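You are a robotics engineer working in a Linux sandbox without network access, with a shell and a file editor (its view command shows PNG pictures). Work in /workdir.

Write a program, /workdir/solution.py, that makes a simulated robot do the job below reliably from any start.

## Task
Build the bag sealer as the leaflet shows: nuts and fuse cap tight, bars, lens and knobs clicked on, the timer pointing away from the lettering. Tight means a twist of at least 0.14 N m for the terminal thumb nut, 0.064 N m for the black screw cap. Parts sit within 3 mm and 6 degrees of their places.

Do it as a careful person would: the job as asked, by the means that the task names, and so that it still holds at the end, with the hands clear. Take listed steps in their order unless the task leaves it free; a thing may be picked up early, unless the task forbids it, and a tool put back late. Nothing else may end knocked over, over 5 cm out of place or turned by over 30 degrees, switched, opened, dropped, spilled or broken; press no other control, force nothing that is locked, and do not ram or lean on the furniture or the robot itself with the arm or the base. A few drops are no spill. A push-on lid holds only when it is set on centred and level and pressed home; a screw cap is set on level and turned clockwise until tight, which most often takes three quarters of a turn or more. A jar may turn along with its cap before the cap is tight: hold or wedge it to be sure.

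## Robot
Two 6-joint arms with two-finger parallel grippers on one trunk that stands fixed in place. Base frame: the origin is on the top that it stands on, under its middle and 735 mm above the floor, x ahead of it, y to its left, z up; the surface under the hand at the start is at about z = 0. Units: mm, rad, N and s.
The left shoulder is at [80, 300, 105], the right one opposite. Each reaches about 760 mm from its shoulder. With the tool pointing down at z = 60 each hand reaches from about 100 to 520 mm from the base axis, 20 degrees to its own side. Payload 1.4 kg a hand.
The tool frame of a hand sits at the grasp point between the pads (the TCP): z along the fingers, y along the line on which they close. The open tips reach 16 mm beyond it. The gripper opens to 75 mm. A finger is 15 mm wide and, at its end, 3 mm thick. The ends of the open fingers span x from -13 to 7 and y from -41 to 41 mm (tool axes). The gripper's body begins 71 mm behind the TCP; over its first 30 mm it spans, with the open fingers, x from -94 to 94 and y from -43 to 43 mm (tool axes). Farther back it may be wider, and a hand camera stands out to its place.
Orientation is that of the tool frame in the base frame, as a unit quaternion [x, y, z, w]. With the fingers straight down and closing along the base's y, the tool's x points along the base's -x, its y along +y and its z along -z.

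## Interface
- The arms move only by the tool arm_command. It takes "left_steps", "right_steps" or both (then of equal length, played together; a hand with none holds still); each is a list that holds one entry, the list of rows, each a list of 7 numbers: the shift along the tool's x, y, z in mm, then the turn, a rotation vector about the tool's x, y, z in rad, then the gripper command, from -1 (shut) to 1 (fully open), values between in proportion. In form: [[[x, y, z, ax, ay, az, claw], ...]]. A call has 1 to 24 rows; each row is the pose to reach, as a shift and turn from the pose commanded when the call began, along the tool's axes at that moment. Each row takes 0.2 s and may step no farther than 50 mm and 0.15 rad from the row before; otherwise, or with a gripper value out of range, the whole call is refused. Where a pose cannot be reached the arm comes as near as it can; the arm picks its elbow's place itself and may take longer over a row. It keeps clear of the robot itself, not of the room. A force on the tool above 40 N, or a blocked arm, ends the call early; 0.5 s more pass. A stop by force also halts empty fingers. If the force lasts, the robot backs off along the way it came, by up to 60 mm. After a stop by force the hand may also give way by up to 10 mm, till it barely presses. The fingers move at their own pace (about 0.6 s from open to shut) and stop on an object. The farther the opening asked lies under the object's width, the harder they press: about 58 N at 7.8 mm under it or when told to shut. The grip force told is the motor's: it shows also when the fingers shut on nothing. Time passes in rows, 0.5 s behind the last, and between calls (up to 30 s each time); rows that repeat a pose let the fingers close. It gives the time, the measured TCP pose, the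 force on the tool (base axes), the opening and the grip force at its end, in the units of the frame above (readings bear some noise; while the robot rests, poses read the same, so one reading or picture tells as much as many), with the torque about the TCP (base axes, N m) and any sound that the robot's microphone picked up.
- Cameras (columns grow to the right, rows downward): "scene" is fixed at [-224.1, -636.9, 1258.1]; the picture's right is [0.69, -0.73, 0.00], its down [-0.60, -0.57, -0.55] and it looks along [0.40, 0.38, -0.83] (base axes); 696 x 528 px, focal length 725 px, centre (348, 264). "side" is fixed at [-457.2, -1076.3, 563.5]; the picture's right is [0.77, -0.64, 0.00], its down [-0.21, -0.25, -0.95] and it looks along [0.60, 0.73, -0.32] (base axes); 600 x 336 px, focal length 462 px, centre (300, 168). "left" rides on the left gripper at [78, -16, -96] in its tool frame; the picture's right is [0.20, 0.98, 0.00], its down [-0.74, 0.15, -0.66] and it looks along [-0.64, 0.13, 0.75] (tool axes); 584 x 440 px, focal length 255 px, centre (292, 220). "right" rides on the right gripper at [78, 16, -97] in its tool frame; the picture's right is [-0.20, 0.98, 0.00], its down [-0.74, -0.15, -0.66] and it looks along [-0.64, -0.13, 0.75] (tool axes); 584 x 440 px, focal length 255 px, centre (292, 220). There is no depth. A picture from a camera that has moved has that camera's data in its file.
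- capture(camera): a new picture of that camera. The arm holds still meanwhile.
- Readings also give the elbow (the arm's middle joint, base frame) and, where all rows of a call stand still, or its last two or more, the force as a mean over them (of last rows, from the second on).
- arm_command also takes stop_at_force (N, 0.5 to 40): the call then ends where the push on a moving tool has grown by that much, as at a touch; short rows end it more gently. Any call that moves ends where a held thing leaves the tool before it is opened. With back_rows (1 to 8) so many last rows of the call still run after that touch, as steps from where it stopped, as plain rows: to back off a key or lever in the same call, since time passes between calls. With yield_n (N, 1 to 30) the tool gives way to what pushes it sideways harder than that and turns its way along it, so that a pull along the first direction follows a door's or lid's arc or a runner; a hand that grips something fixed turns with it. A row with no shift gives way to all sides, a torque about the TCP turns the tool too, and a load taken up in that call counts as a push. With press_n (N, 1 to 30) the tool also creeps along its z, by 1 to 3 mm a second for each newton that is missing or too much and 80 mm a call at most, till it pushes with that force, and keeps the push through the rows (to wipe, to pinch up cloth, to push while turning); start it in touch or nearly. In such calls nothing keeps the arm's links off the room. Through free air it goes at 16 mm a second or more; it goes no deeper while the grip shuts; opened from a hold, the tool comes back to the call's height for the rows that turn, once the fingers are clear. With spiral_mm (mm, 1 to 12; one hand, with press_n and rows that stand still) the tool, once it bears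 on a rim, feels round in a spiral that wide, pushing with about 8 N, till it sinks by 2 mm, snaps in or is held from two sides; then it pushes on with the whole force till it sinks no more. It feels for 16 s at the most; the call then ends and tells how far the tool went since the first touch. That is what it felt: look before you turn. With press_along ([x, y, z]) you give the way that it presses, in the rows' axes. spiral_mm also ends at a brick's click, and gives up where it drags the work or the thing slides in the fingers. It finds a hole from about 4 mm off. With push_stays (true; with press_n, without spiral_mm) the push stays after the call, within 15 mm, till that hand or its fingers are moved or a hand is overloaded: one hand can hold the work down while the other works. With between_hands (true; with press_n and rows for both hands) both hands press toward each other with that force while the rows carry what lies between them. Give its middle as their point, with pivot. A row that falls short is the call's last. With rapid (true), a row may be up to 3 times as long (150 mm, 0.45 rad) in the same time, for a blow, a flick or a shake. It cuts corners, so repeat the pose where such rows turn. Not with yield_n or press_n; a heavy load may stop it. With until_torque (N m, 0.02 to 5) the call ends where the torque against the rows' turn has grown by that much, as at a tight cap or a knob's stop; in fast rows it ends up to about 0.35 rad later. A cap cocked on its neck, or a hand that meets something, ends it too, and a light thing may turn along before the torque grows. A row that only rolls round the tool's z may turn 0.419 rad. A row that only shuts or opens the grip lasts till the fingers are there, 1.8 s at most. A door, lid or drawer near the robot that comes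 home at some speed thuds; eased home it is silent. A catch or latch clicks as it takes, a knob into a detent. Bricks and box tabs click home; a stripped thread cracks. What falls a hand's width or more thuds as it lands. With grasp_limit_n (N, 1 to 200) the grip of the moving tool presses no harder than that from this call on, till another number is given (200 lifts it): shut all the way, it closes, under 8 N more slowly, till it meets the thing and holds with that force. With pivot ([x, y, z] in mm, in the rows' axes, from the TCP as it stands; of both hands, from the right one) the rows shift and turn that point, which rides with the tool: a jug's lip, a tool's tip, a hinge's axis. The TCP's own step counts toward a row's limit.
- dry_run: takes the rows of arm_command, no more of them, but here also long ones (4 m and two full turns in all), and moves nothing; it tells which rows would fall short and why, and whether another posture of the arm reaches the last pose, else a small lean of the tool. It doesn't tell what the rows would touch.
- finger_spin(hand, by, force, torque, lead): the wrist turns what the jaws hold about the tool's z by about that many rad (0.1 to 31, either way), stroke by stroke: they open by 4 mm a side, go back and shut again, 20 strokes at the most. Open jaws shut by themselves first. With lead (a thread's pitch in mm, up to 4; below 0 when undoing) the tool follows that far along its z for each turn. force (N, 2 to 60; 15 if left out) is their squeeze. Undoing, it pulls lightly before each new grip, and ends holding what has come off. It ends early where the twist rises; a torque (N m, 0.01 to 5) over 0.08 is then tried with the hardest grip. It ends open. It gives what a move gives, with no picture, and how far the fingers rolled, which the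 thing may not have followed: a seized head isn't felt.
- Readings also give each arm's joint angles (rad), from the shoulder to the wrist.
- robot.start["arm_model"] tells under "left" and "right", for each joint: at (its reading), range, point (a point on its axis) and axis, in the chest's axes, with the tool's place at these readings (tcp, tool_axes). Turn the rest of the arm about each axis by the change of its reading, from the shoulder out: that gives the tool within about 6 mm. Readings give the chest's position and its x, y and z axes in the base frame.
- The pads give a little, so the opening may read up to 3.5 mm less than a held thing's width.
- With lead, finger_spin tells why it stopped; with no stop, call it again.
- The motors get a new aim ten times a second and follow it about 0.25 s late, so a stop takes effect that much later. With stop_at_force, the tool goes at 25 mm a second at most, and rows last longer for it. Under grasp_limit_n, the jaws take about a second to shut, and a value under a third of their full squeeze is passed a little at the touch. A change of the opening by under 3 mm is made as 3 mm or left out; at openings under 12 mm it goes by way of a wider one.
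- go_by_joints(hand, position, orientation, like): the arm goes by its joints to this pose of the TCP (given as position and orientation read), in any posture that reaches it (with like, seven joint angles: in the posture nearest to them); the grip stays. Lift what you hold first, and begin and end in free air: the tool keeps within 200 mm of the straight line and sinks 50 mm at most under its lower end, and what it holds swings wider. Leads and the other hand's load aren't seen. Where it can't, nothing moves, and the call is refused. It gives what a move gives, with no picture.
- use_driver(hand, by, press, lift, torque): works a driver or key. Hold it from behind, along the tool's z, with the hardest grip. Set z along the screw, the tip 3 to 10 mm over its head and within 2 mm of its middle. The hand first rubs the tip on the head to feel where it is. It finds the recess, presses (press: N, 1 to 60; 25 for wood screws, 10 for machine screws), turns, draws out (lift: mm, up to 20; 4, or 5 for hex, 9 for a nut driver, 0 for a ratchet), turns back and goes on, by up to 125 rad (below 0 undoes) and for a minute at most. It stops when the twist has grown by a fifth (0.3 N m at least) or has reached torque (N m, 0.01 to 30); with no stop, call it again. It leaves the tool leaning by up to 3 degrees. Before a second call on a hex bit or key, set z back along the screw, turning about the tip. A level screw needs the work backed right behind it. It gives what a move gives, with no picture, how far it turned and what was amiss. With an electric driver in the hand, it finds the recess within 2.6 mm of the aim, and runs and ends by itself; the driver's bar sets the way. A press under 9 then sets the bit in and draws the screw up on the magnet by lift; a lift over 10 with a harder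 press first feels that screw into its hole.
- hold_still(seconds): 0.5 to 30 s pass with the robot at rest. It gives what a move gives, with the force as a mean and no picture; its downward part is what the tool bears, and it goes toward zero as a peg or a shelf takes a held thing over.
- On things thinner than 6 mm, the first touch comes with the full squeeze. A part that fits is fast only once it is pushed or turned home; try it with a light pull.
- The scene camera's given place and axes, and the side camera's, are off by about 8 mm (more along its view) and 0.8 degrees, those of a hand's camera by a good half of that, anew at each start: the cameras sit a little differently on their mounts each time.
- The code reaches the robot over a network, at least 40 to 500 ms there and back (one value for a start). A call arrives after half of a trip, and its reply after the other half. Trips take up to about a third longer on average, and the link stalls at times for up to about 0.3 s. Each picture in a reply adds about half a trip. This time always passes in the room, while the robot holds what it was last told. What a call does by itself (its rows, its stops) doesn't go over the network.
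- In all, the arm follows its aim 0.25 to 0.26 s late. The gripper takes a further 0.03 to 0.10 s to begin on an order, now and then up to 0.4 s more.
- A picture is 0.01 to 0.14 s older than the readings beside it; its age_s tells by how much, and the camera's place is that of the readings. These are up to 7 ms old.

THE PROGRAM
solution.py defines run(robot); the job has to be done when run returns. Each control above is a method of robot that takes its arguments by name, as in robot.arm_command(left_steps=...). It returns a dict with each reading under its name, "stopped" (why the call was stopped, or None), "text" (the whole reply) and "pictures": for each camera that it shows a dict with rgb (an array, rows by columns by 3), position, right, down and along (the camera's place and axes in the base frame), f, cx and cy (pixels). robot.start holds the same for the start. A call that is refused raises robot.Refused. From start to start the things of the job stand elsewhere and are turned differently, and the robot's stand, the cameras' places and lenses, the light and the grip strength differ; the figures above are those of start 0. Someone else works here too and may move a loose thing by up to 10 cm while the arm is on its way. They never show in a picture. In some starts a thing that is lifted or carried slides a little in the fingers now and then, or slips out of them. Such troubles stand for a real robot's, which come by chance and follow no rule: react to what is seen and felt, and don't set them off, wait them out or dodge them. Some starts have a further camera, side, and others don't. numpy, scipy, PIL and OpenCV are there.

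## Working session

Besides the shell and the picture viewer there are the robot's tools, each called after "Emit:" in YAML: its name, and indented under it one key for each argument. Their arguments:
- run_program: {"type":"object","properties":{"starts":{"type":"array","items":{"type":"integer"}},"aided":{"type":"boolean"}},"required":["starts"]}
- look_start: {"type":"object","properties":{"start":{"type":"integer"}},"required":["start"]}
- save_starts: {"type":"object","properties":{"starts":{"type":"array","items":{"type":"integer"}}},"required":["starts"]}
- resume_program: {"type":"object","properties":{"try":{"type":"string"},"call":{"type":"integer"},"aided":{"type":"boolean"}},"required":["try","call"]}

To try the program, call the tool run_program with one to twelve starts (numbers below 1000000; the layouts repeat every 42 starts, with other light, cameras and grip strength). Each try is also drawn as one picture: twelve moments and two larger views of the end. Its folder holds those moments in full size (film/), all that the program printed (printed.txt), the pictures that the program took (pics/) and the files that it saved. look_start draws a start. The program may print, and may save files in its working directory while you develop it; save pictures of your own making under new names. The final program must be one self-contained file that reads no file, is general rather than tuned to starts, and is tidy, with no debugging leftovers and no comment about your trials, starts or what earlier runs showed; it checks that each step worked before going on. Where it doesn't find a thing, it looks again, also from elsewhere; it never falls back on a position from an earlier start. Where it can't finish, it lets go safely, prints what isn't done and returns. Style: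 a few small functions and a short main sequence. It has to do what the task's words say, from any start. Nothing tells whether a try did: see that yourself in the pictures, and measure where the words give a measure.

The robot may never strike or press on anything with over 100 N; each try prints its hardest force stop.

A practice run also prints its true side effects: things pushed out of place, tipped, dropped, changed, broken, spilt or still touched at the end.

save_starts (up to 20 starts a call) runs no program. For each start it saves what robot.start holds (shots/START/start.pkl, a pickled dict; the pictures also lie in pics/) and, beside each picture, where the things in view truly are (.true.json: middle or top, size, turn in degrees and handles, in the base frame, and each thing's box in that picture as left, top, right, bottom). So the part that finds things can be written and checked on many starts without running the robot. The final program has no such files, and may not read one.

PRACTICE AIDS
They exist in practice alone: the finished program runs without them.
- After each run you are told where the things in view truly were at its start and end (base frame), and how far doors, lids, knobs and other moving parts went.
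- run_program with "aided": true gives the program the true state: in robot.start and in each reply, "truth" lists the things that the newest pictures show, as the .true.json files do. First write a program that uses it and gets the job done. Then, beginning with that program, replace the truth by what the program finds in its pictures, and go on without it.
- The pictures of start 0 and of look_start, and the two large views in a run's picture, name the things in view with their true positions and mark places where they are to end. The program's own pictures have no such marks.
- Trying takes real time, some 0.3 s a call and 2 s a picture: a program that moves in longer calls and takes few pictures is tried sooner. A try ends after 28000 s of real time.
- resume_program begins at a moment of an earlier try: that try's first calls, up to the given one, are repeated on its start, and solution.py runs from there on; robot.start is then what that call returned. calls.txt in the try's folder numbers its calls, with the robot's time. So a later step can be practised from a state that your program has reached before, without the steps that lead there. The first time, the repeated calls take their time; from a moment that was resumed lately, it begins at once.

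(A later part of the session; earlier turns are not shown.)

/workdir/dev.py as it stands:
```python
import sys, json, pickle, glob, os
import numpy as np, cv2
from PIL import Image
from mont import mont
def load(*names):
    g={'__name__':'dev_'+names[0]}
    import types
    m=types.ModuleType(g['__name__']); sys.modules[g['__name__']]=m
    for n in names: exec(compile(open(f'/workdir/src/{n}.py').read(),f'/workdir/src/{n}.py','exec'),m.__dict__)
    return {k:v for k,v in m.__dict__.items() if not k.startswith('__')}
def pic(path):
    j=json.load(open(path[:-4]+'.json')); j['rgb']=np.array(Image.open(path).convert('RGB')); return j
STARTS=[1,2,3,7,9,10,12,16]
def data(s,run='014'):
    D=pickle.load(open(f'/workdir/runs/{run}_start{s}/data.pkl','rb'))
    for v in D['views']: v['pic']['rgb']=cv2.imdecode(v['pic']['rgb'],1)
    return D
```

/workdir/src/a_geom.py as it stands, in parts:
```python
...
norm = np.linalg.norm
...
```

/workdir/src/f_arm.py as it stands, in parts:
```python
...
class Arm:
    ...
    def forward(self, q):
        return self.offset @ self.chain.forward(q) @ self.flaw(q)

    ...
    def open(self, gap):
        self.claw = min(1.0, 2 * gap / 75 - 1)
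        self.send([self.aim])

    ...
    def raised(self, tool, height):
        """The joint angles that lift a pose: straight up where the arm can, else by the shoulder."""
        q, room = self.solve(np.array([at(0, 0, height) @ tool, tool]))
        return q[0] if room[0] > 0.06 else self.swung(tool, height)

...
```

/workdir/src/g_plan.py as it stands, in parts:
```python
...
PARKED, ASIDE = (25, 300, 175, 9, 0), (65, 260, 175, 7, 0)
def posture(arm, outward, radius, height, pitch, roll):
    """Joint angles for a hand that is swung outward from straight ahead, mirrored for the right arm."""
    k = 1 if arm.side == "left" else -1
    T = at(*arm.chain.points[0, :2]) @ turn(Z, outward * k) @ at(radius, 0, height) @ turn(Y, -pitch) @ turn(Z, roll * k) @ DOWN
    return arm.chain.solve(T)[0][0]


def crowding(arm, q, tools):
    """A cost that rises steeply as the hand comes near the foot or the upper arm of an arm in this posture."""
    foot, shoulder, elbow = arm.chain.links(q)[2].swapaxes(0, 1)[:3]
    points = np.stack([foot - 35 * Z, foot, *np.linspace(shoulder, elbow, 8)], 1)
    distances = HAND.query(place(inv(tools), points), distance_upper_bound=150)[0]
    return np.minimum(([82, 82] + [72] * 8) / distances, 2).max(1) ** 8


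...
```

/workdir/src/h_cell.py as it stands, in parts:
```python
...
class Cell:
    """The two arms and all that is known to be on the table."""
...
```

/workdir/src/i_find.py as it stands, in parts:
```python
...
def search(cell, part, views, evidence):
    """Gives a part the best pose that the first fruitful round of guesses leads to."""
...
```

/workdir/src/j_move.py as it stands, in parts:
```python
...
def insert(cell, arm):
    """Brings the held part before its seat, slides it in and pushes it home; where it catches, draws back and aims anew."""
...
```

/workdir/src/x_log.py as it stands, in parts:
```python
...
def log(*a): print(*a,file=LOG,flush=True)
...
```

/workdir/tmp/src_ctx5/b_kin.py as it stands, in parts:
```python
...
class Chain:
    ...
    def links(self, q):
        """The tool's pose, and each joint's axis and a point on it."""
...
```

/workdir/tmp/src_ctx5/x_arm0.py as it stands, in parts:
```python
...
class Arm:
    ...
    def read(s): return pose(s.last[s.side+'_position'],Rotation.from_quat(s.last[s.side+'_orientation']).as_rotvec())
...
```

```bash
cd /workdir && head -1 runs/029_start16/log.txt | cut -c1-700; sed -n 2,4p runs/029_start16/log.txt | cut -c1-330; python3 - <<'E'
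import re
for s in (16,):
  rows={}
  for l in open(f'runs/029_start{s}/log.txt'):
    m=re.match(r'(left|right) (\d) tilt (\S+) spin (\d+) room (\S+) cost (\S+) (.*)',l)
    if not m: continue
    side,sh,tilt,spin,room,cost,text=m.groups()
    r=re.search(r'row ([\d, ]+) \(row \d+: (.*?);.*?short by ([\d.]+)',text)
    v='OK' if not r else ('%s%s%d'%(r.group(1).replace(', ','')[:1],{'the arm would meet the robot\'s body':'b','the arm would meet the other arm':'o'}.get(r.group(2),'j'),float(r.group(3))))
    rows.setdefault((side,sh,float(tilt)),[]).append('%s:%s%s'%(spin,v,'(%s,%s)'%(room,cost.split('.')[0]) if v=='OK' else ''))
  for k in sorted(rows): print(k,' '.join(rows[k]))
E
```

```text
[{'name': 'return spring', 'centre': [118.0, 243.0, 21.0], 'size': [18.0, 18.0, 41.0], 'yaw': 68.0, 'tilt': 0, 'foot_top_z': [0.0, 41.0]}] [[-2.58309, 3.01942], [-1.53589, 2.05949], [0.0, 0.0], [0.03491, 3.05433], [-1.53589, 1.53589], [0.03491, 3.10669], [-2.05949, 2.05949]]
left 0 tilt -37.5 spin 0 room 0.05 cost inf left hand would fall short: row 6, 7, 8, 9 (row 6: the arm would meet the robot's body; short by 24.0 mm and 0.122 rad; no clear posture reaches the last pose from here)
left 0 tilt -37.5 spin 270 room 0.05 cost inf left hand would fall short: row 6, 7, 8, 9 (row 6: the arm would meet the robot's body; short by 25.0 mm and 0.192 rad; no clear posture reaches the last pose from here)
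left 0 tilt -37.5 spin 285 room 0.04 cost inf left hand would fall short: row 6, 7, 8, 9 (row 6: the arm would meet the robot's body; short by 30.0 mm and 0.209 rad; no clear posture reaches the last pose from here)
('left', '0', -37.5) 0:6b24 270:6b25 285:6b30 300:6b29 330:6b20 345:6b26
('left', '0', -30.0) 0:6b14 15:6b12 30:6b3 240:7b40 255:6b11 270:6b14 285:7b31 300:6b14 315:6b30 330:7b21 345:7b23
('left', '0', -22.5) 0:7b24 15:7b25 30:6b3 45:7b28 225:7b32 240:7b40 255:7b30 270:7b29 285:7b29 300:6b14 315:6b22 330:7b16 345:7b20
('left', '0', -15.0) 0:7b21 15:7b24 30:7b23 45:7b32 60:7b26 210:7b32 225:7b33 240:7b24 255:7b25 270:7b23 285:7b29 300:6b9 315:6b14 330:7b9 345:7b15
('left', '0', -7.5) 0:7b16 15:7b21 30:7b24 45:7b21 60:7b32 75:7b32 195:7b35 210:7b32 225:7b18 240:7b20 255:7b20 270:7b17 285:7b23 300:7b41 315:6b5 330:8b26 345:7b10
('left', '0', 0.0) 0:7b13 15:7b18 30:7b22 45:7b22 60:7b23 75:7b38 90:6b7 180:6b8 195:7b36 210:7b18 225:7b14 240:7b15 255:7b14 270:7b11 285:7b22 300:7b34 315:7b36 330:8b20 345:7b4
('left', '0', 7.5) 0:7b8 15:7b15 30:7b19 45:7b21 60:7b24 75:6b4 90:6b12 105:6b22 165:6b32 180:6b12 195:7b42 210:7b16 225:7b12 240:7b12 255:7b10 270:7b7 285:7b20 300:7b27 315:7b27 330:8b17 345:OK(0.36,256)
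('left', '0', 15.0) 0:OK(0.34,105) 15:7b10 30:7b15 45:7b20 60:7b25 75:6b12 90:6b18 105:6b32 165:6b36 180:6b16 195:6b7 210:7b14 225:7b10 240:7b8 255:7b6 270:8b24 285:7b15 300:7b20 315:7b20 330:8b16 345:8b14
('left', '0', 22.5) 0:OK(0.31,73) 15:7b5 30:7b12 45:7b19 60:7b27 75:6b13 90:6b26 105:6b46 165:5b4 180:6b25 195:6b11 210:7b15 225:7b10 240:7b5 255:8b27 270:8b25 285:7b8 300:7b13 315:7b10 330:8b14 345:8b13
('left', '0', 30.0) 0:OK(0.29,40) 15:OK(0.30,16) 30:7b8 45:7b17 60:7b28 75:7b39 90:6b29 105:5b8 165:5b10 180:6b27 195:6b11 210:7b14 225:7b9 240:7b3 255:8b19 270:8b24 285:8b26 300:7b6 315:8b23 330:8b13 345:8b12
('left', '0', 37.5) 0:OK(0.25,33) 15:OK(0.27,20) 30:7b4 45:7b14 60:7b27 75:6b4 90:6b26 105:5b6 120:5b28 135:5b53 165:5b18 180:6b25 195:6b5 210:7b13 225:7b8 240:8b23 255:8b19 270:8b24 285:8b20 300:7b5 315:8b11 330:8b7 345:9b13
('left', '0', 45.0) 0:OK(0.21,22) 15:OK(0.24,21) 30:OK(0.27,19) 45:7b12 60:7b27 75:6b5 90:6b26 105:6b40 120:5b11 135:5b50 165:5b29 180:6b38 195:6b6 210:7b11 225:7b6 240:8b19 255:8b22 270:8b22 285:8b17 300:8b14 315:8b11 330:8b7 345:9b15
('left', '0', 52.5) 0:OK(0.17,14) 15:OK(0.20,18) 30:OK(0.24,22) 45:7b9 60:7b25 75:6b4 90:6b25 105:5b6 120:5b32 135:5b47 180:5b6 195:6b12 210:7b14 225:7b11 240:7b7 255:8b29 270:8b21 285:8b17 300:8b13 315:8b11 330:8b6 345:9b15
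('left', '8', -37.5) 0:6b14 15:6b9 255:6b7 270:6b16 285:6b18 300:6b19 315:6b36 330:7b15 345:6b15
('left', '8', -30.0) 0:7b19 15:6b5 30:7b28 240:7b33 255:6b3 270:7b27 285:7b23 300:6b18 315:6b27 330:7b13 345:7b15
('left', '8', -22.5) 0:7b17 15:7b19 30:7b15 45:7b21 225:7b24 240:7b18 255:7b21 270:7b21 285:7b35 300:6b11 315:6b18 330:7b13 345:7b12
('left', '8', -15.0) 0:7b13 15:7b17 30:7b15 45:7b10 60:7b20 210:7b23 225:7b11 240:7b15 255:7b16 270:7b15 285:7b30 300:6b4 315:6b9 330:7b12 345:7b6
('left', '8', -7.5) 0:7b8 15:7b12 30:7b14 45:7b11 60:7b12 75:7b24 195:7b35 210:7b12 225:7b9 240:7b11 255:7b12 270:7b9 285:7b23 300:7b35 315:7b38 330:8b26 345:8b24
('left', '8', 0.0) 0:8b27 15:7b9 30:7b12 45:7b11 60:7b14 75:7b20 90:7b37 180:6b3 195:7b36 210:7b11 225:7b6 240:7b7 255:7b7 270:7b3 285:7b14 300:7b28 315:7b30 330:8b20 345:OK(0.39,256)
('left', '8', 7.5) 0:OK(0.37,38) 15:7b4 30:7b8 45:7b10 60:7b15 75:7b23 90:6b5 105:6b17 165:6j13 180:6b6 195:7b26 210:7b10 225:7b5 240:7b3 255:8b26 270:8b14 285:7b10 300:7b19 315:7b21 330:8b12 345:OK(0.37,256)
('left', '8', 15.0) 0:OK(0.35,41) 15:8b12 30:7b4 45:7b8 60:7b15 75:7b26 90:6b9 105:6b24 165:6b34 180:6b8 195:7b23 210:7b8 225:8b28 240:8b26 255:8b13 270:8b12 285:7b6 300:7b12 315:7b11 330:9b16 345:OK(0.35,256)
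('left', '8', 22.5) 0:OK(0.32,26) 15:OK(0.33,13) 30:8b22 45:7b5 60:7b14 75:7b28 90:6b17 105:6b35 165:6b35 180:6b15 195:7b19 210:7b7 225:7b4 240:8b20 255:8b14 270:8b13 285:8b24 300:7b4 315:8b23 330:OK(0.31,96) 345:OK(0.31,82)
('left', '8', 30.0) 0:OK(0.29,17) 15:OK(0.30,7) 30:OK(0.31,28) 45:7b4 60:7b15 75:7b28 90:6b24 105:6b46 165:5b5 180:6b21 195:7b16 210:7b9 225:7b3 240:8b15 255:8b14 270:8b11 285:8b11 300:8b12 315:8b11 330:OK(0.27,27) 345:OK(0.27,29)
('left', '8', 37.5) 0:OK(0.25,14) 15:OK(0.27,9) 30:OK(0.29,11) 45:8b26 60:7b17 75:7b33 90:6b22 105:5b4 120:5b31 135:5b58 165:5b6 180:6b21 195:7b13 210:7b8 225:7b3 240:8b17 255:8b15 270:8b14 285:9b15 300:8b3 315:9b15 330:OK(0.22,13) 345:OK(0.23,16)
('left', '8', 45.0) 0:OK(0.20,11) 15:OK(0.23,10) 30:OK(0.27,8) 45:8b18 60:7b18 75:7b37 90:6b19 105:6b40 120:5b17 135:5b55 165:5b23 180:6b11 195:7b11 210:7b8 225:8b27 240:8b18 255:8b18 270:8b6 285:9b14 300:8b3 315:9b14 330:OK(0.17,8) 345:OK(0.18,9)
('left', '8', 52.5) 0:OK(0.16,9) 15:OK(0.19,10) 30:OK(0.24,11) 45:OK(0.28,14) 60:7b17 75:7b37 90:6b21 105:5b4 120:5b30 135:5b56 165:5b22 180:6b19 195:7b11 210:7b9 225:7b9 240:7b5 255:8b18 270:8b6 285:9b14 300:9b16 315:OK(0.11,8) 330:OK(0.12,9) 345:OK(0.13,9)
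('right', '0', -52.5) 15:7o94 30:8b4 45:8b6 60:8b8 75:8b11 90:8b12 105:8b12 120:8b13 135:8b11 150:8b7
('right', '0', -45.0) 15:7o74 30:9b17 45:8b5 60:8b8 75:8b12 90:8b13 105:8b13 120:8b13 135:8b11 150:8b8
('right', '0', -37.5) 30:7o41 45:8b5 60:8b9 75:8b13 90:8b13 105:8b13 120:8b13 135:8b10 150:8b9
('right', '0', -30.0) 30:7o32 45:7o22 60:8o17 75:7o5 90:7o8 105:8b16 120:8b13 135:8b11
('right', '0', -22.5) 45:7o22 60:7o13 75:7o8 90:7o17 105:7o16 120:8o25
('right', '0', 22.5) 195:6j145 330:8b9
('right', '0', 30.0) 195:6j143 330:8b8
('right', '0', 37.5) 195:6j147 330:8b8
('right', '0', 45.0) 195:6j147 330:8b8
('right', '0', 52.5) 195:6j147 330:8b8
('right', '8', -52.5) 15:7o79 30:9b17 45:8b4 60:8b5 75:8b6 90:8b6 105:9b11 120:9b15 135:OK(0.74,19) 150:OK(0.49,20)
('right', '8', -45.0) 15:7o57 30:9b15 45:8b3 60:8b5 75:8b6 90:8b6 105:9b13 120:8b3 135:9b16 150:OK(0.38,3)
('right', '8', -37.5) 15:7o52 30:7o26 45:9b17 60:8b5 75:8b7 90:8b7 105:9b15 120:8b4 135:8b3 150:OK(0.15,6)
('right', '8', -30.0) 30:7o19 45:7o9 60:8b5 75:8b8 90:8b13 105:8b4 120:8b6 135:8b5
('right', '8', -22.5) 45:7o11 60:8o17 75:7o3 90:7o9 105:7o3 120:8o15
('right', '8', 15.0) 330:8o23
('right', '8', 22.5) 195:6j139 330:OK(0.21,4)
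('right', '8', 30.0) 195:6j144 330:OK(0.29,2)
('right', '8', 37.5) 195:6j142 330:OK(0.31,3)
('right', '8', 45.0) 195:6j142 330:OK(0.33,3)
('right', '8', 52.5) 195:6j144 330:OK(0.34,5)
```

```bash
cd /workdir && cat > tmp/col1.py <<'E'
import sys,re; sys.path.insert(0,'/workdir/tmp')
from sv import *
D=[]
for s in (16,39):
    robot=types.SimpleNamespace(start=pickle.load(open(f'/workdir/shots/{s}/start.pkl','rb'))); c=Cell(robot)
    for side,shift,tilt,k,q,P,oq,text in pickle.load(open(f'/workdir/runs/029_start{s}/dry.pkl','rb')):
        arm=c.arms[side=='right']; tool=arm.forward(q)
        r=re.search(r'row ([\d, ]+) \(row \d+: (.*?);.*?short by ([\d.]+)',text)
        if r and 'meet' not in r.group(2): continue
        first=int(r.group(1).split(',')[0]) if r else 10
        path=[*np.linspace(posture(arm,*PARKED),arm.raised(tool,40),8)[1:],arm.raised(tool,14),q]
        T=arm.chain.forward(np.array(path)); B=c.arms[0]
        for i in range(4,min(first,9)):
            qq=path[i] if side=='left' else oq
            pts=B.chain.links(qq)[2]
            bad=i+1==first
            D.append((side=='right',bad,T[i],pts[:3],qq,i,0))
            if bad:
                short=float(r.group(3)); step=norm(T[i][:3,3]-T[i-1][:3,3]); f=1-short/step
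                if f>0.05 and i>=6:
                    qm=path[i-1]+f*(path[i]-path[i-1]); D.append((side=='right',False,arm.chain.forward(qm),B.chain.links(qm if side=='left' else oq)[2][:3],qm if side=='left' else oq,i,1))
pickle.dump(D,open('/workdir/tmp/col.pkl','wb')); print(len(D),sum(d[1] for d in D),sum(d[6] for d in D)); print(D[0][3],B.chain.points)
for right in (0,1):
    E=[d for d in D if d[0]==right]; T=np.array([d[2] for d in E]); q=np.array([d[4] for d in E]); bad=np.array([d[1] for d in E])
    cr=crowding(B,q,T); 
    for lo,hi in zip([0,1,2,4,8,16,32,64,128],[1,2,4,8,16,32,64,128,999]):
        m=(cr>=lo)&(cr<hi); print(right,lo,hi,m.sum(),bad[m].sum())
E
OMP_NUM_THREADS=1 python3 tmp/col1.py; grep -c . runs/029_start39/log.txt;  grep "^left 0 tilt 30.0" runs/029_start16/log.txt | head -3 | cut -c1-200
```

```text
4322 904 602
[[ 59.9 300.2  64.3]
 [ 67.9 281.9 105.2]
 [-18.2 478.8 258.5]] [[ 59.9 299.9  64.4]
 [ 79.9 299.9 105.3]
 [191.9 299.9 344.4]
 [443.9 299.9 353.1]
 [482.7 299.9 278.7]
 [442.8 299.9 243.8]]
0 0 1 933 0
0 1 2 274 1
0 2 4 304 4
0 4 8 337 18
0 8 16 260 26
0 16 32 296 45
0 32 64 383 52
0 64 128 204 103
0 128 999 607 542
1 0 1 345 2
1 1 2 65 9
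1 2 4 57 10
1 4 8 63 16
1 8 16 58 12
1 16 32 65 26
1 32 64 33 13
1 64 128 23 11
1 128 999 15 14
539
left 0 tilt 30.0 spin 0 room 0.29 cost 40.9 every row is in reach
left 0 tilt 30.0 spin 15 room 0.30 cost 16.2 every row is in reach
left 0 tilt 30.0 spin 30 room 0.31 cost 84.1 left hand would fall short: row 7, 8, 9 (row 7: the arm would meet the robot's body; short by 8.0 mm and 0.017 rad; no clear posture reaches the last pose 
```

```bash
cd /workdir && cat > tmp/col2.py <<'E'
import pickle,numpy as np,sys
from scipy.optimize import minimize
np.set_printoptions(suppress=True,precision=1,linewidth=160)
D=pickle.load(open('/workdir/tmp/col.pkl','rb'))
right=np.array([d[0] for d in D]); bad=np.array([d[1] for d in D]); T=np.array([d[2] for d in D]); P=np.array([d[3] for d in D]); mid=np.array([d[6] for d in D])>0
w=np.where(right,3.,1.)
def seg(p,a,b):
    ab=b-a; t=np.clip(((p-a[:,None])*ab[:,None]).sum(2)/(ab*ab).sum(1)[:,None],0,1); return np.linalg.norm(p-a[:,None]-t[...,None]*ab[:,None],axis=2)
H0=np.array([[78,-16,-96,25],[60,-10,-125,15],[0,43,-85,15],[0,-43,-85,15],[-45,0,-130,45],[0,15,10,5],[0,-15,10,5],[-70,30,-65,15],[-70,-30,-65,15],[-80,0,-90,15]],float)
O0=np.array([45,60,45,35,36,100,20.,60,0])
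def dist(x):
    H=x[:H0.size].reshape(-1,4); O=x[H0.size:]
    L=np.where(right[:,None,None],H[None,:,:3]*[1,-1,1],H[None,:,:3]); p=np.einsum('nij,nkj->nki',T[:,:3,:3],L)+T[:,None,:3,3]
    f=P[:,0]*[1,1,0]; z=np.array([0,0,1.])
    d1=seg(p,f,f+z*O[1])-O[0]; d2=np.linalg.norm(p-P[:,1][:,None],axis=2)-O[2]; d3=seg(p,P[:,1],P[:,2])-O[3]
    e=abs(p-f[:,None])-[O[4],O[5],O[6]]; d4=np.linalg.norm(np.maximum(e,0),axis=2)+np.minimum(e.max(2),0)
    return np.stack([d1,d2,d3,d4],2)-H[None,:,3:]
def loss(x,s):
    d=dist(x).reshape(len(T),-1); m=-s*np.log(np.exp(-np.clip(d,-60,200)/s).sum(1))
    return (w*np.logaddexp(0,np.where(bad,m,-m)/2)).sum()+((x-x0)**2).sum()/400
x0=np.r_[H0.ravel(),O0]; x=x0.copy()
for s in (3,1): x=minimize(loss,x,args=(s,),method='L-BFGS-B',options=dict(maxiter=60)).x
print(x[:H0.size].reshape(-1,4),x[H0.size:]); d=dist(x); m=d.reshape(len(T),-1).min(1)
for r in (0,1):
    print([(lo,int(((m>=lo)&(m<hi)&(right==r)).sum()),int((bad&(m>=lo)&(m<hi)&(right==r)).sum())) for lo,hi in zip([-99,-8,-4,-2,0,2,4,8,16],[-8,-4,-2,0,2,4,8,16,999])])
    k=d.reshape(len(T),-1).argmin(1)[bad&(right==r)]; print(np.bincount(k,minlength=d.shape[1]*4).reshape(-1,4).T)
E
time OMP_NUM_THREADS=1 python3 tmp/col2.py
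```

```text
[[  77.2  -17.5 -114.    19.4]
 [  59.   -12.9 -126.4   12.5]
 [   2.1   34.2  -52.4    3.3]
 [  -1.7  -24.1  -55.6   12.6]
 [ -50.8  -13.4 -117.3   54.8]
 [  -3.3   15.3    4.8   10.5]
 [  -2.2  -12.7    6.5   10.5]
 [ -37.    17.5  -55.9   17.6]
 [ -74.7  -28.5  -53.7   15.8]
 [ -78.2   -0.2  -91.    13. ]] [44.5 66.2 48.9 36.4 46.3 96.1 51.1 60.   0. ]
[(-99, 340, 340), (-8, 191, 186), (-4, 98, 91), (-2, 115, 84), (0, 197, 66), (2, 253, 20), (4, 426, 4), (8, 394, 0), (16, 1584, 0)]
[[  0   0   0   0   0   0   0   0   0   0]
 [  1   0 208 182  50   8   1  84  26   0]
 [148   0   0   0   0   0   0   0   0   0]
 [  0   0   0   0   0   5  65   0  13   0]]
[(-99, 9, 9), (-8, 11, 9), (-4, 40, 37), (-2, 44, 33), (0, 32, 16), (2, 41, 4), (4, 70, 4), (8, 70, 1), (16, 407, 0)]
[[ 0  0  0  0  0  0  0  0  0  0]
 [ 0  0  0  0  0  0  0  0  4  0]
 [ 1  0  0  0 30  0  0  0 12  0]
 [ 0  0  0  0  0  5 61  0  0  0]]
real	2m24.796s
user	2m8.173s
sys	0m16.552s
```

```bash
cd /workdir && sed -n '/^== lever/,/^== pin/p' runs/028_start22/log.txt | grep -vE "locate|measure|settled|see h" | cut -c1-170 | head -70; for s in 11 14 15 17 18 19 21; do echo "#$s"; sed -n '/^== lever/,/^== pin/p' runs/028_start$s/log.txt | grep -E "over bed|bedded|TRUE|^plan" | cut -c1-130 | tail -7; done
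```

```text
== lever t 2437.0 cpu 418
plan lever left take 1.3 on 5.6 direct inf spots 8 contact [60.   0.   3.5] tilt 15.0 inset 11
  gap 25.5 width 25.4 52.4
  TRUE lever (array([ 184.4,  124.9, -100.8]), 0, np.float64(15.0))
plan lever right take 0.4 on 0.6 direct 0.9 spots 0 contact [60.   0.   3.5] tilt 0.0 inset 7
  gap 25.7 width 25.4 52.2
  miss [ 0.6 -0.5  1.1  0.6 -0.8  1. ] tilt 0.2 t 2527.5
  miss [-0.5 -0.4 -1.1 -0.5 -0.6 -0.7] tilt 0.5 t 2538.0
  miss [0.  0.5 0.6 0.1 0.1 0.2] tilt 0.4 t 2541.9
  lined [ 0.  -0.1 29.7] tilt 2.1 yaw 0.6 F [-1.8 -0.4 -0.9] gap 25.7
  entered [-1.   0.1 20.1] tilt 1.0 yaw 0.3 F [-2.   0.8 -1.2] gap 25.7
  slid [-3.2 -0.5 11.6] tilt 1.0 yaw -0.3 F [ 0.9 -0.5 -1.4] gap 25.7
  looked [-3.1  0.7 13.8] tilt 2.7 yaw -0.7 F [ 0.9 -0.5 -1.4] gap 25.7
  TRUE lever (array([-7.1, -1.4,  8.2]), 8, np.float64(0.0))
  miss [ 2.1 -0.2 -0.6  2.1 -0.3 -0.6] tilt 0.6 t 2548.0
  miss [ 0.1  0.1  0.1  0.3  0.  -0.4] tilt 0.8 t 2551.9
  over bed [ 0.8 -0.1  6.3] tilt 2.5 yaw 0.5 F [ 0.3  1.4 -2.1] gap 25.7
  bedded [ 0.9 -1.   2.8] tilt 0.6 yaw 0.7 F [-2.8  1.7  4.8] gap 25.7
  TRUE lever (array([-2.2, -0.3, -0.8]), 7, np.float64(0.0))
  miss [ 3.6 -0.3 -1.2  2.9 -0.1  1.1] tilt 2.4 t 2556.8
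  miss [-3.4  0.7  5.4 -2.3  0.4  2.4] tilt 3.2 t 2572.5
  miss [ 3.  -0.4 -3.9  2.2 -0.1 -1.2] tilt 2.7 t 2584.7
  miss [-2.2  0.   1.5 -1.8 -0.2  0.4] tilt 1.3 t 2593.7
  miss [ 0.3  0.1  2.   0.6 -0.1  1. ] tilt 1.1 t 2595.9
  over bed [0.8 0.7 5.9] tilt 1.6 yaw -0.1 F [ 2.7 -0.7 -1.2] gap 25.7
  bedded [0.3 0.2 3.8] tilt 1.2 yaw -0.5 F [-5.1  1.9  5. ] gap 25.7
  TRUE lever (array([-2.7, -2.5, -0.8]), 7, np.float64(-1.0))
  miss [ 1.   0.2  2.8  1.2 -0.1  2.2] tilt 0.7 t 2607.0
  miss [0.7 0.  1.  0.4 0.1 1.7] tilt 0.8 t 2624.3
  miss [ 0.6 -0.1  0.5  0.3 -0.   1.6] tilt 1.1 t 2628.2
    SLID 0.55 [-0.3  0.1 -0.3 -0.2 -1.9 -1.8]
  miss [-3.   0.9  5.5 -2.   0.4  2.8] tilt 2.8 t 2635.6
  miss [ 1.2 -0.  -1.6  0.5  0.1  0.8] tilt 2.4 t 2652.8
  over bed [ 0.8 -0.7  4.8] tilt 2.0 yaw 0.1 F [ 1.5 -0.1 -0.6] gap 25.7
  bedded [ 1.3 -1.3 -0.9] tilt 3.3 yaw 1.4 F [-4.   2.1  3.2] gap 25.7
  TRUE lever (array([-3. , -1.5, -0.8]), 7, np.float64(0.0))
  TRUE lever (array([-3. , -1.5, -0.8]), 7, np.float64(0.0))
  inspect 0.57 0.57 [ 0.2 -0.4  1.8 -0.1  0.8 -0.3] [-1.2 -1.2 -0.5 -0.4 -3.2  0.8]
  TRUE lever (array([-3. , -1.5, -0.8]), 7, np.float64(0.0))
== pin t 2671.1 cpu 431
#11
plan lever left take 0.6 on 1.5 direct 2.2 spots 0 contact [60.   0.   3.5] tilt -7.5 inset 11
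  TRUE lever (array([-6.1,  0.4, 10.2]), 9, np.float64(0.0))
  over bed [-0.  -0.1  3.9] tilt 1.8 yaw -0.4 F [-0.2 -0.1 -1.2] gap 25.4
  bedded [0.2 0.  2.2] tilt 0.8 yaw -0.4 F [ 1.  -3.6  2.7] gap 25.7
  TRUE lever (array([-1. , -0.5,  1.2]), 9, np.float64(0.0))
  TRUE lever (array([-1. , -0.5,  0.2]), 9, np.float64(0.0))
  TRUE lever (array([-1. , -0.5,  0.2]), 9, np.float64(0.0))
#14
plan lever left take 0.9 on 1.4 direct 2.3 spots 0 contact [60.   0.   3.5] tilt -15.0 inset 11
  TRUE lever (array([-7.5, -0.1,  9.2]), 9, np.float64(1.0))
  over bed [ 0.8 -0.5  4.6] tilt 1.4 yaw -0.2 F [ 0.2  0.9 -0. ] gap 25.6
  bedded [ 1.1 -0.1  0.4] tilt 0.5 yaw -0.2 F [-0.7 -3.2  3.1] gap 25.6
  TRUE lever (array([-0.6, -1. ,  1.2]), 10, np.float64(1.0))
  TRUE lever (array([ 0.4, -1.2,  1.2]), 10, np.float64(0.0))
  TRUE lever (array([ 0.4, -1.2,  1.2]), 10, np.float64(0.0))
#15
plan lever left take 0.9 on 1.3 direct 2.2 spots 0 contact [60.   0.   3.5] tilt -15.0 inset 11
  TRUE lever (array([-4.5,  1. ,  6.2]), 9, np.float64(0.0))
  over bed [0.4 0.6 4.6] tilt 0.4 yaw -0.3 F [ 0.5  1.1 -0.6] gap 25.7
  bedded [0.2 0.6 1.6] tilt 0.4 yaw -0.2 F [-2.  -2.2  2. ] gap 25.7
  TRUE lever (array([0.5, 0.3, 1.2]), 9, np.float64(0.0))
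  TRUE lever (array([0.5, 0.3, 1.2]), 9, np.float64(0.0))
  TRUE lever (array([0.5, 0.3, 1.2]), 9, np.float64(0.0))
#17
plan lever left take 0.6 on 1.2 direct 1.8 spots 0 contact [60.   0.   3.5] tilt -7.5 inset 11
  TRUE lever (array([-6.8, -1. , 12.2]), 9, np.float64(0.0))
  over bed [0.5 0.2 5. ] tilt 1.5 yaw -0.4 F [ 0.2  0.4 -1.7] gap 25.5
  bedded [0.5 0.5 1.2] tilt 0.4 yaw -0.4 F [-3.  -4.5  1.5] gap 25.5
  TRUE lever (array([-1.8, -1. ,  0.2]), 8, np.float64(0.0))
  TRUE lever (array([-1.8,  0. ,  0.2]), 9, np.float64(0.0))
  TRUE lever (array([-1.8,  0. ,  0.2]), 9, np.float64(0.0))
#18
  bedded [-0.4  0.3  2.6] tilt 1.0 yaw 0.2 F [-2.5 -4.5  3.2] gap 25.6
  TRUE lever (array([-1.4,  0.2,  0.2]), 8, np.float64(1.0))
  over bed [1.2 0.4 4.8] tilt 0.9 yaw -0.3 F [ 0.8 -1.2 -2. ] gap 25.6
  bedded [0.7 0.5 0.7] tilt 0.9 yaw -0.1 F [-1.2 -4.9  1.5] gap 25.6
  TRUE lever (array([-1.4,  0.2,  0.2]), 9, np.float64(1.0))
  TRUE lever (array([-1.4,  0.2,  0.2]), 9, np.float64(1.0))
  TRUE lever (array([-1.4,  0.2,  0.2]), 9, np.float64(1.0))
#19
plan lever left take 0.6 on 1.3 direct 1.9 spots 0 contact [60.   0.   3.5] tilt -7.5 inset 11
  TRUE lever (array([-5.8,  0. , 10.2]), 9, np.float64(1.0))
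  over bed [ 0.4 -0.1  4.3] tilt 1.3 yaw -0.2 F [-0.2  0.1 -1.2] gap 25.4
  bedded [ 0.2 -0.1  1.8] tilt 0.7 yaw -0.0 F [-0.3 -4.1  1.4] gap 25.4
  TRUE lever (array([-0.8, -1. ,  0.2]), 9, np.float64(0.0))
  TRUE lever (array([-0.8, -1. ,  0.2]), 9, np.float64(0.0))
  TRUE lever (array([-0.8, -1. ,  0.2]), 9, np.float64(0.0))
#21
plan lever left take 0.7 on 1.1 direct 1.8 spots 0 contact [60.   0.   3.5] tilt -7.5 inset 11
  TRUE lever (array([-6.8,  1. , 12.2]), 9, np.float64(1.0))
  over bed [0.9 0.3 7.2] tilt 1.6 yaw -0.3 F [ 0.4 -0.9 -1.6] gap 25.5
  bedded [0.6 0.4 2. ] tilt 1.5 yaw -0.1 F [-3.2 -4.4  3.7] gap 25.5
  TRUE lever (array([-0.7,  0.6,  0.2]), 9, np.float64(1.0))
  TRUE lever (array([-0.7,  0.6,  0.2]), 9, np.float64(1.0))
  TRUE lever (array([-0.7,  0.6,  0.2]), 9, np.float64(1.0))
```

```bash
cd /workdir && python3 - <<'E'
import re,glob
R={}
for f in glob.glob('runs/028_start*/log.txt'):
    s=f.split('start')[1].split('/')[0]; L=open(f).read().split('\n'); part=None
    for i,l in enumerate(L):
        if l.startswith('=='): part=l.split()[1]
        m=re.match(r'  inspect (\S+) (\S+) (\[.*?\]) (\[.*?\])',l)
        if m:
            t=next((x for x in L[i+1:i+4] if 'TRUE' in x),''); t=re.search(r'\[(.*?)\]',t); 
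            off=[float(x) for x in t.group(1).split(',')] if t else None
            R.setdefault(part,[]).append((float(m.group(1)),float(m.group(2)),s,off))
for p,L in R.items():
    L.sort(key=lambda x:x[0]); print(p,len(L),'median %.2f'%L[len(L)//2][0],'; '.join('%.2f/%.2f #%s %s'%x for x in L[:5]))
    print('    loose wins:', '; '.join('%.2f/%.2f #%s %s'%x for x in L if x[1]>x[0]+.06)[:600])
E
```

```text
insulator 12 median 0.74 0.61/0.61 #18 [-0.0, -0.0, -0.0]; 0.63/0.63 #16 [-0.2, -0.8, -0.1]; 0.63/0.62 #13 [-1.0, -0.2, -0.1]; 0.72/0.72 #22 [1.1, -0.4, -0.0]; 0.72/0.71 #19 [-1.0, 0.0, -0.0]
    loose wins: 
strip 11 median 0.57 0.37/0.37 #17 [-1.0, -1.0, 0.3]; 0.46/0.46 #13 [-1.2, 0.8, 0.3]; 0.48/0.48 #22 [0.1, -0.6, 0.3]; 0.51/0.51 #18 [-1.2, 0.8, 0.3]; 0.55/0.54 #16 [-0.2, -0.8, 0.3]
    loose wins: 
nut 44 median 0.61 0.14/0.19 #13 [-0.8, 0.1, 5.6]; 0.47/0.53 #13 [-0.2, -0.3, 5.6]; 0.50/0.48 #17 [0.0, 0.0, 5.6]; 0.53/0.53 #14 [-0.7, 1.3, 5.6]; 0.54/0.57 #14 [-0.2, 0.4, 5.6]
    loose wins: 
cover 11 median 0.65 0.60/0.60 #13 [0.9, 0.2, 0.0]; 0.61/0.71 #17 [-2.0, 0.0, 0.0]; 0.62/0.64 #18 [-1.2, 0.8, 0.1]; 0.63/0.70 #11 [-0.2, -0.8, 0.0]; 0.65/0.65 #14 [-1.7, -0.1, 0.1]
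    loose wins: 0.61/0.71 #17 [-2.0, 0.0, 0.0]; 0.63/0.70 #11 [-0.2, -0.8, 0.0]; 0.66/0.74 #16 [-0.2, -1.8, 0.0]
spring 10 median 0.69 0.46/0.49 #17 [-1.0, 0.0, 0.5]; 0.50/0.52 #13 [-0.8, -0.3, 0.5]; 0.62/0.63 #18 [-0.8, -0.3, 0.5]; 0.63/0.63 #14 [-0.8, -0.1, 0.5]; 0.69/0.70 #11 [-1.2, 0.1, 0.5]
    loose wins: 
fuse 10 median 0.58 0.18/0.41 #13 [15.9, -91.1, -75.0]; 0.51/0.51 #15 [0.1, -0.4, 0.0]; 0.54/0.56 #17 [0.0, 0.0, 0.0]; 0.56/0.56 #22 [0.3, 0.1, 0.0]; 0.57/0.59 #21 [-0.6, -0.8, 0.0]
    loose wins: 0.18/0.41 #13 [15.9, -91.1, -75.0]
cap 22 median 0.58 0.18/0.30 #13 [31.3, -127.0, -70.2]; 0.48/0.62 #15 [0.1, -0.4, 3.8]; 0.48/0.64 #13 [-0.1, -0.5, 3.8]; 0.53/0.56 #13 [-0.1, -0.5, 3.8]; 0.55/0.54 #17 [0.0, 0.0, 0.9]
    loose wins: 0.18/0.30 #13 [31.3, -127.0, -70.2]; 0.48/0.62 #15 [0.1, -0.4, 3.8]; 0.48/0.64 #13 [-0.1, -0.5, 3.8]; 0.55/0.69 #21 [0.6, -0.1, 3.8]; 0.67/0.75 #14 [0.3, -0.8, 3.8]
lever 9 median 0.57 0.41/0.43 #13 [-0.1, -1.6, 1.2]; 0.47/0.43 #18 [-1.4, 0.2, 0.2]; 0.55/0.55 #17 [-1.8, 0.0, 0.2]; 0.55/0.56 #11 [-1.0, -0.5, 0.2]; 0.57/0.57 #22 [-3.0, -1.5, -0.8]
    loose wins: 
pin 12 median 0.65 0.03/0.06 #13 [9.3, -95.2, -83.0]; 0.04/0.12 #13 [-2.4, -29.2, 2.0]; 0.04/0.16 #13 [-0.3, -23.8, 2.0]; 0.13/0.35 #13 [-2.4, -23.1, 2.0]; 0.16/0.19 #13 [-4.3, -29.5, 2.0]
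    loose wins: 0.04/0.12 #13 [-2.4, -29.2, 2.0]; 0.04/0.16 #13 [-0.3, -23.8, 2.0]; 0.13/0.35 #13 [-2.4, -23.1, 2.0]; 0.59/0.74 #11 [-0.1, -1.0, 0.0]
```

```bash
cd /workdir && cp -r src tmp/src_028 && cat > tmp/col3.py <<'E'
import pickle,numpy as np,sys
from scipy.optimize import minimize
np.set_printoptions(suppress=True,precision=1,linewidth=160)
D=pickle.load(open('/workdir/tmp/col.pkl','rb'))
right=np.array([d[0] for d in D]); bad=np.array([d[1] for d in D]); T=np.array([d[2] for d in D]); P=np.array([d[3] for d in D])
w=np.where(right,3.,1.)
x0=np.array([77,-17,-114,20, -48,-117,55, -3,14,5,10, 0,28,-54,10, -70,28,-55,16, 49,36, 46,96,51.])
limb=np.linspace(P[:,1],P[:,2],12).swapaxes(0,1)
def dist(x):
    H=np.array([x[:4],(x[4],0,x[5],x[6]),*(x[i:i+4]*[1,k,1,1] for i in (7,11,15) for k in (-1,1))])
    L=np.where(right[:,None,None],H[None,:,:3]*[1,-1,1],H[None,:,:3]); p=np.einsum('nij,nkj->nki',T[:,:3,:3],L)+T[:,None,:3,3]
    d=np.linalg.norm(p[:,:,None]-limb[:,None],axis=3)-np.r_[x[19],[x[20]]*11]
    e=abs(p-(P[:,0]*[1,1,0])[:,None])-x[21:24]
    return np.minimum(d.min(2),np.linalg.norm(np.maximum(e,0),axis=2))-H[:,3]
def loss(x,s):
    d=dist(x); m=-s*np.log(np.exp(-np.clip(d,-60,200)/s).sum(1))
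    return (w*np.logaddexp(0,np.where(bad,m,-m)/2)).sum()+((x-x0)**2).sum()/200
x=minimize(loss,x0,args=(1,),method='L-BFGS-B',options=dict(maxiter=40)).x; print(x)
m=dist(x.round()).min(1)
for r in (0,1):
    print([(lo,int(((m>=lo)&(m<hi)&(right==r)).sum()),int((bad&(m>=lo)&(m<hi)&(right==r)).sum())) for lo,hi in zip([-99,-8,-4,-2,0,2,4,8,16],[-8,-4,-2,0,2,4,8,16,999])])
E
time OMP_NUM_THREADS=1 python3 tmp/col3.py
```

```text
[  76.5  -17.5 -114.8   16.4  -44.9 -117.8   64.2   -2.3   13.2    6.1   10.8   -1.    29.6  -52.3    6.6  -72.    26.   -55.1   15.8   49.5   40.7   45.9
   96.8   51.2]
[(-99, 398, 398), (-8, 157, 152), (-4, 125, 104), (-2, 127, 67), (0, 212, 40), (2, 274, 25), (4, 358, 5), (8, 382, 0), (16, 1565, 0)]
[(-99, 9, 9), (-8, 11, 11), (-4, 44, 38), (-2, 40, 30), (0, 35, 15), (2, 43, 4), (4, 73, 6), (8, 72, 0), (16, 397, 0)]
real	0m28.650s
user	0m23.513s
sys	0m5.046s
```

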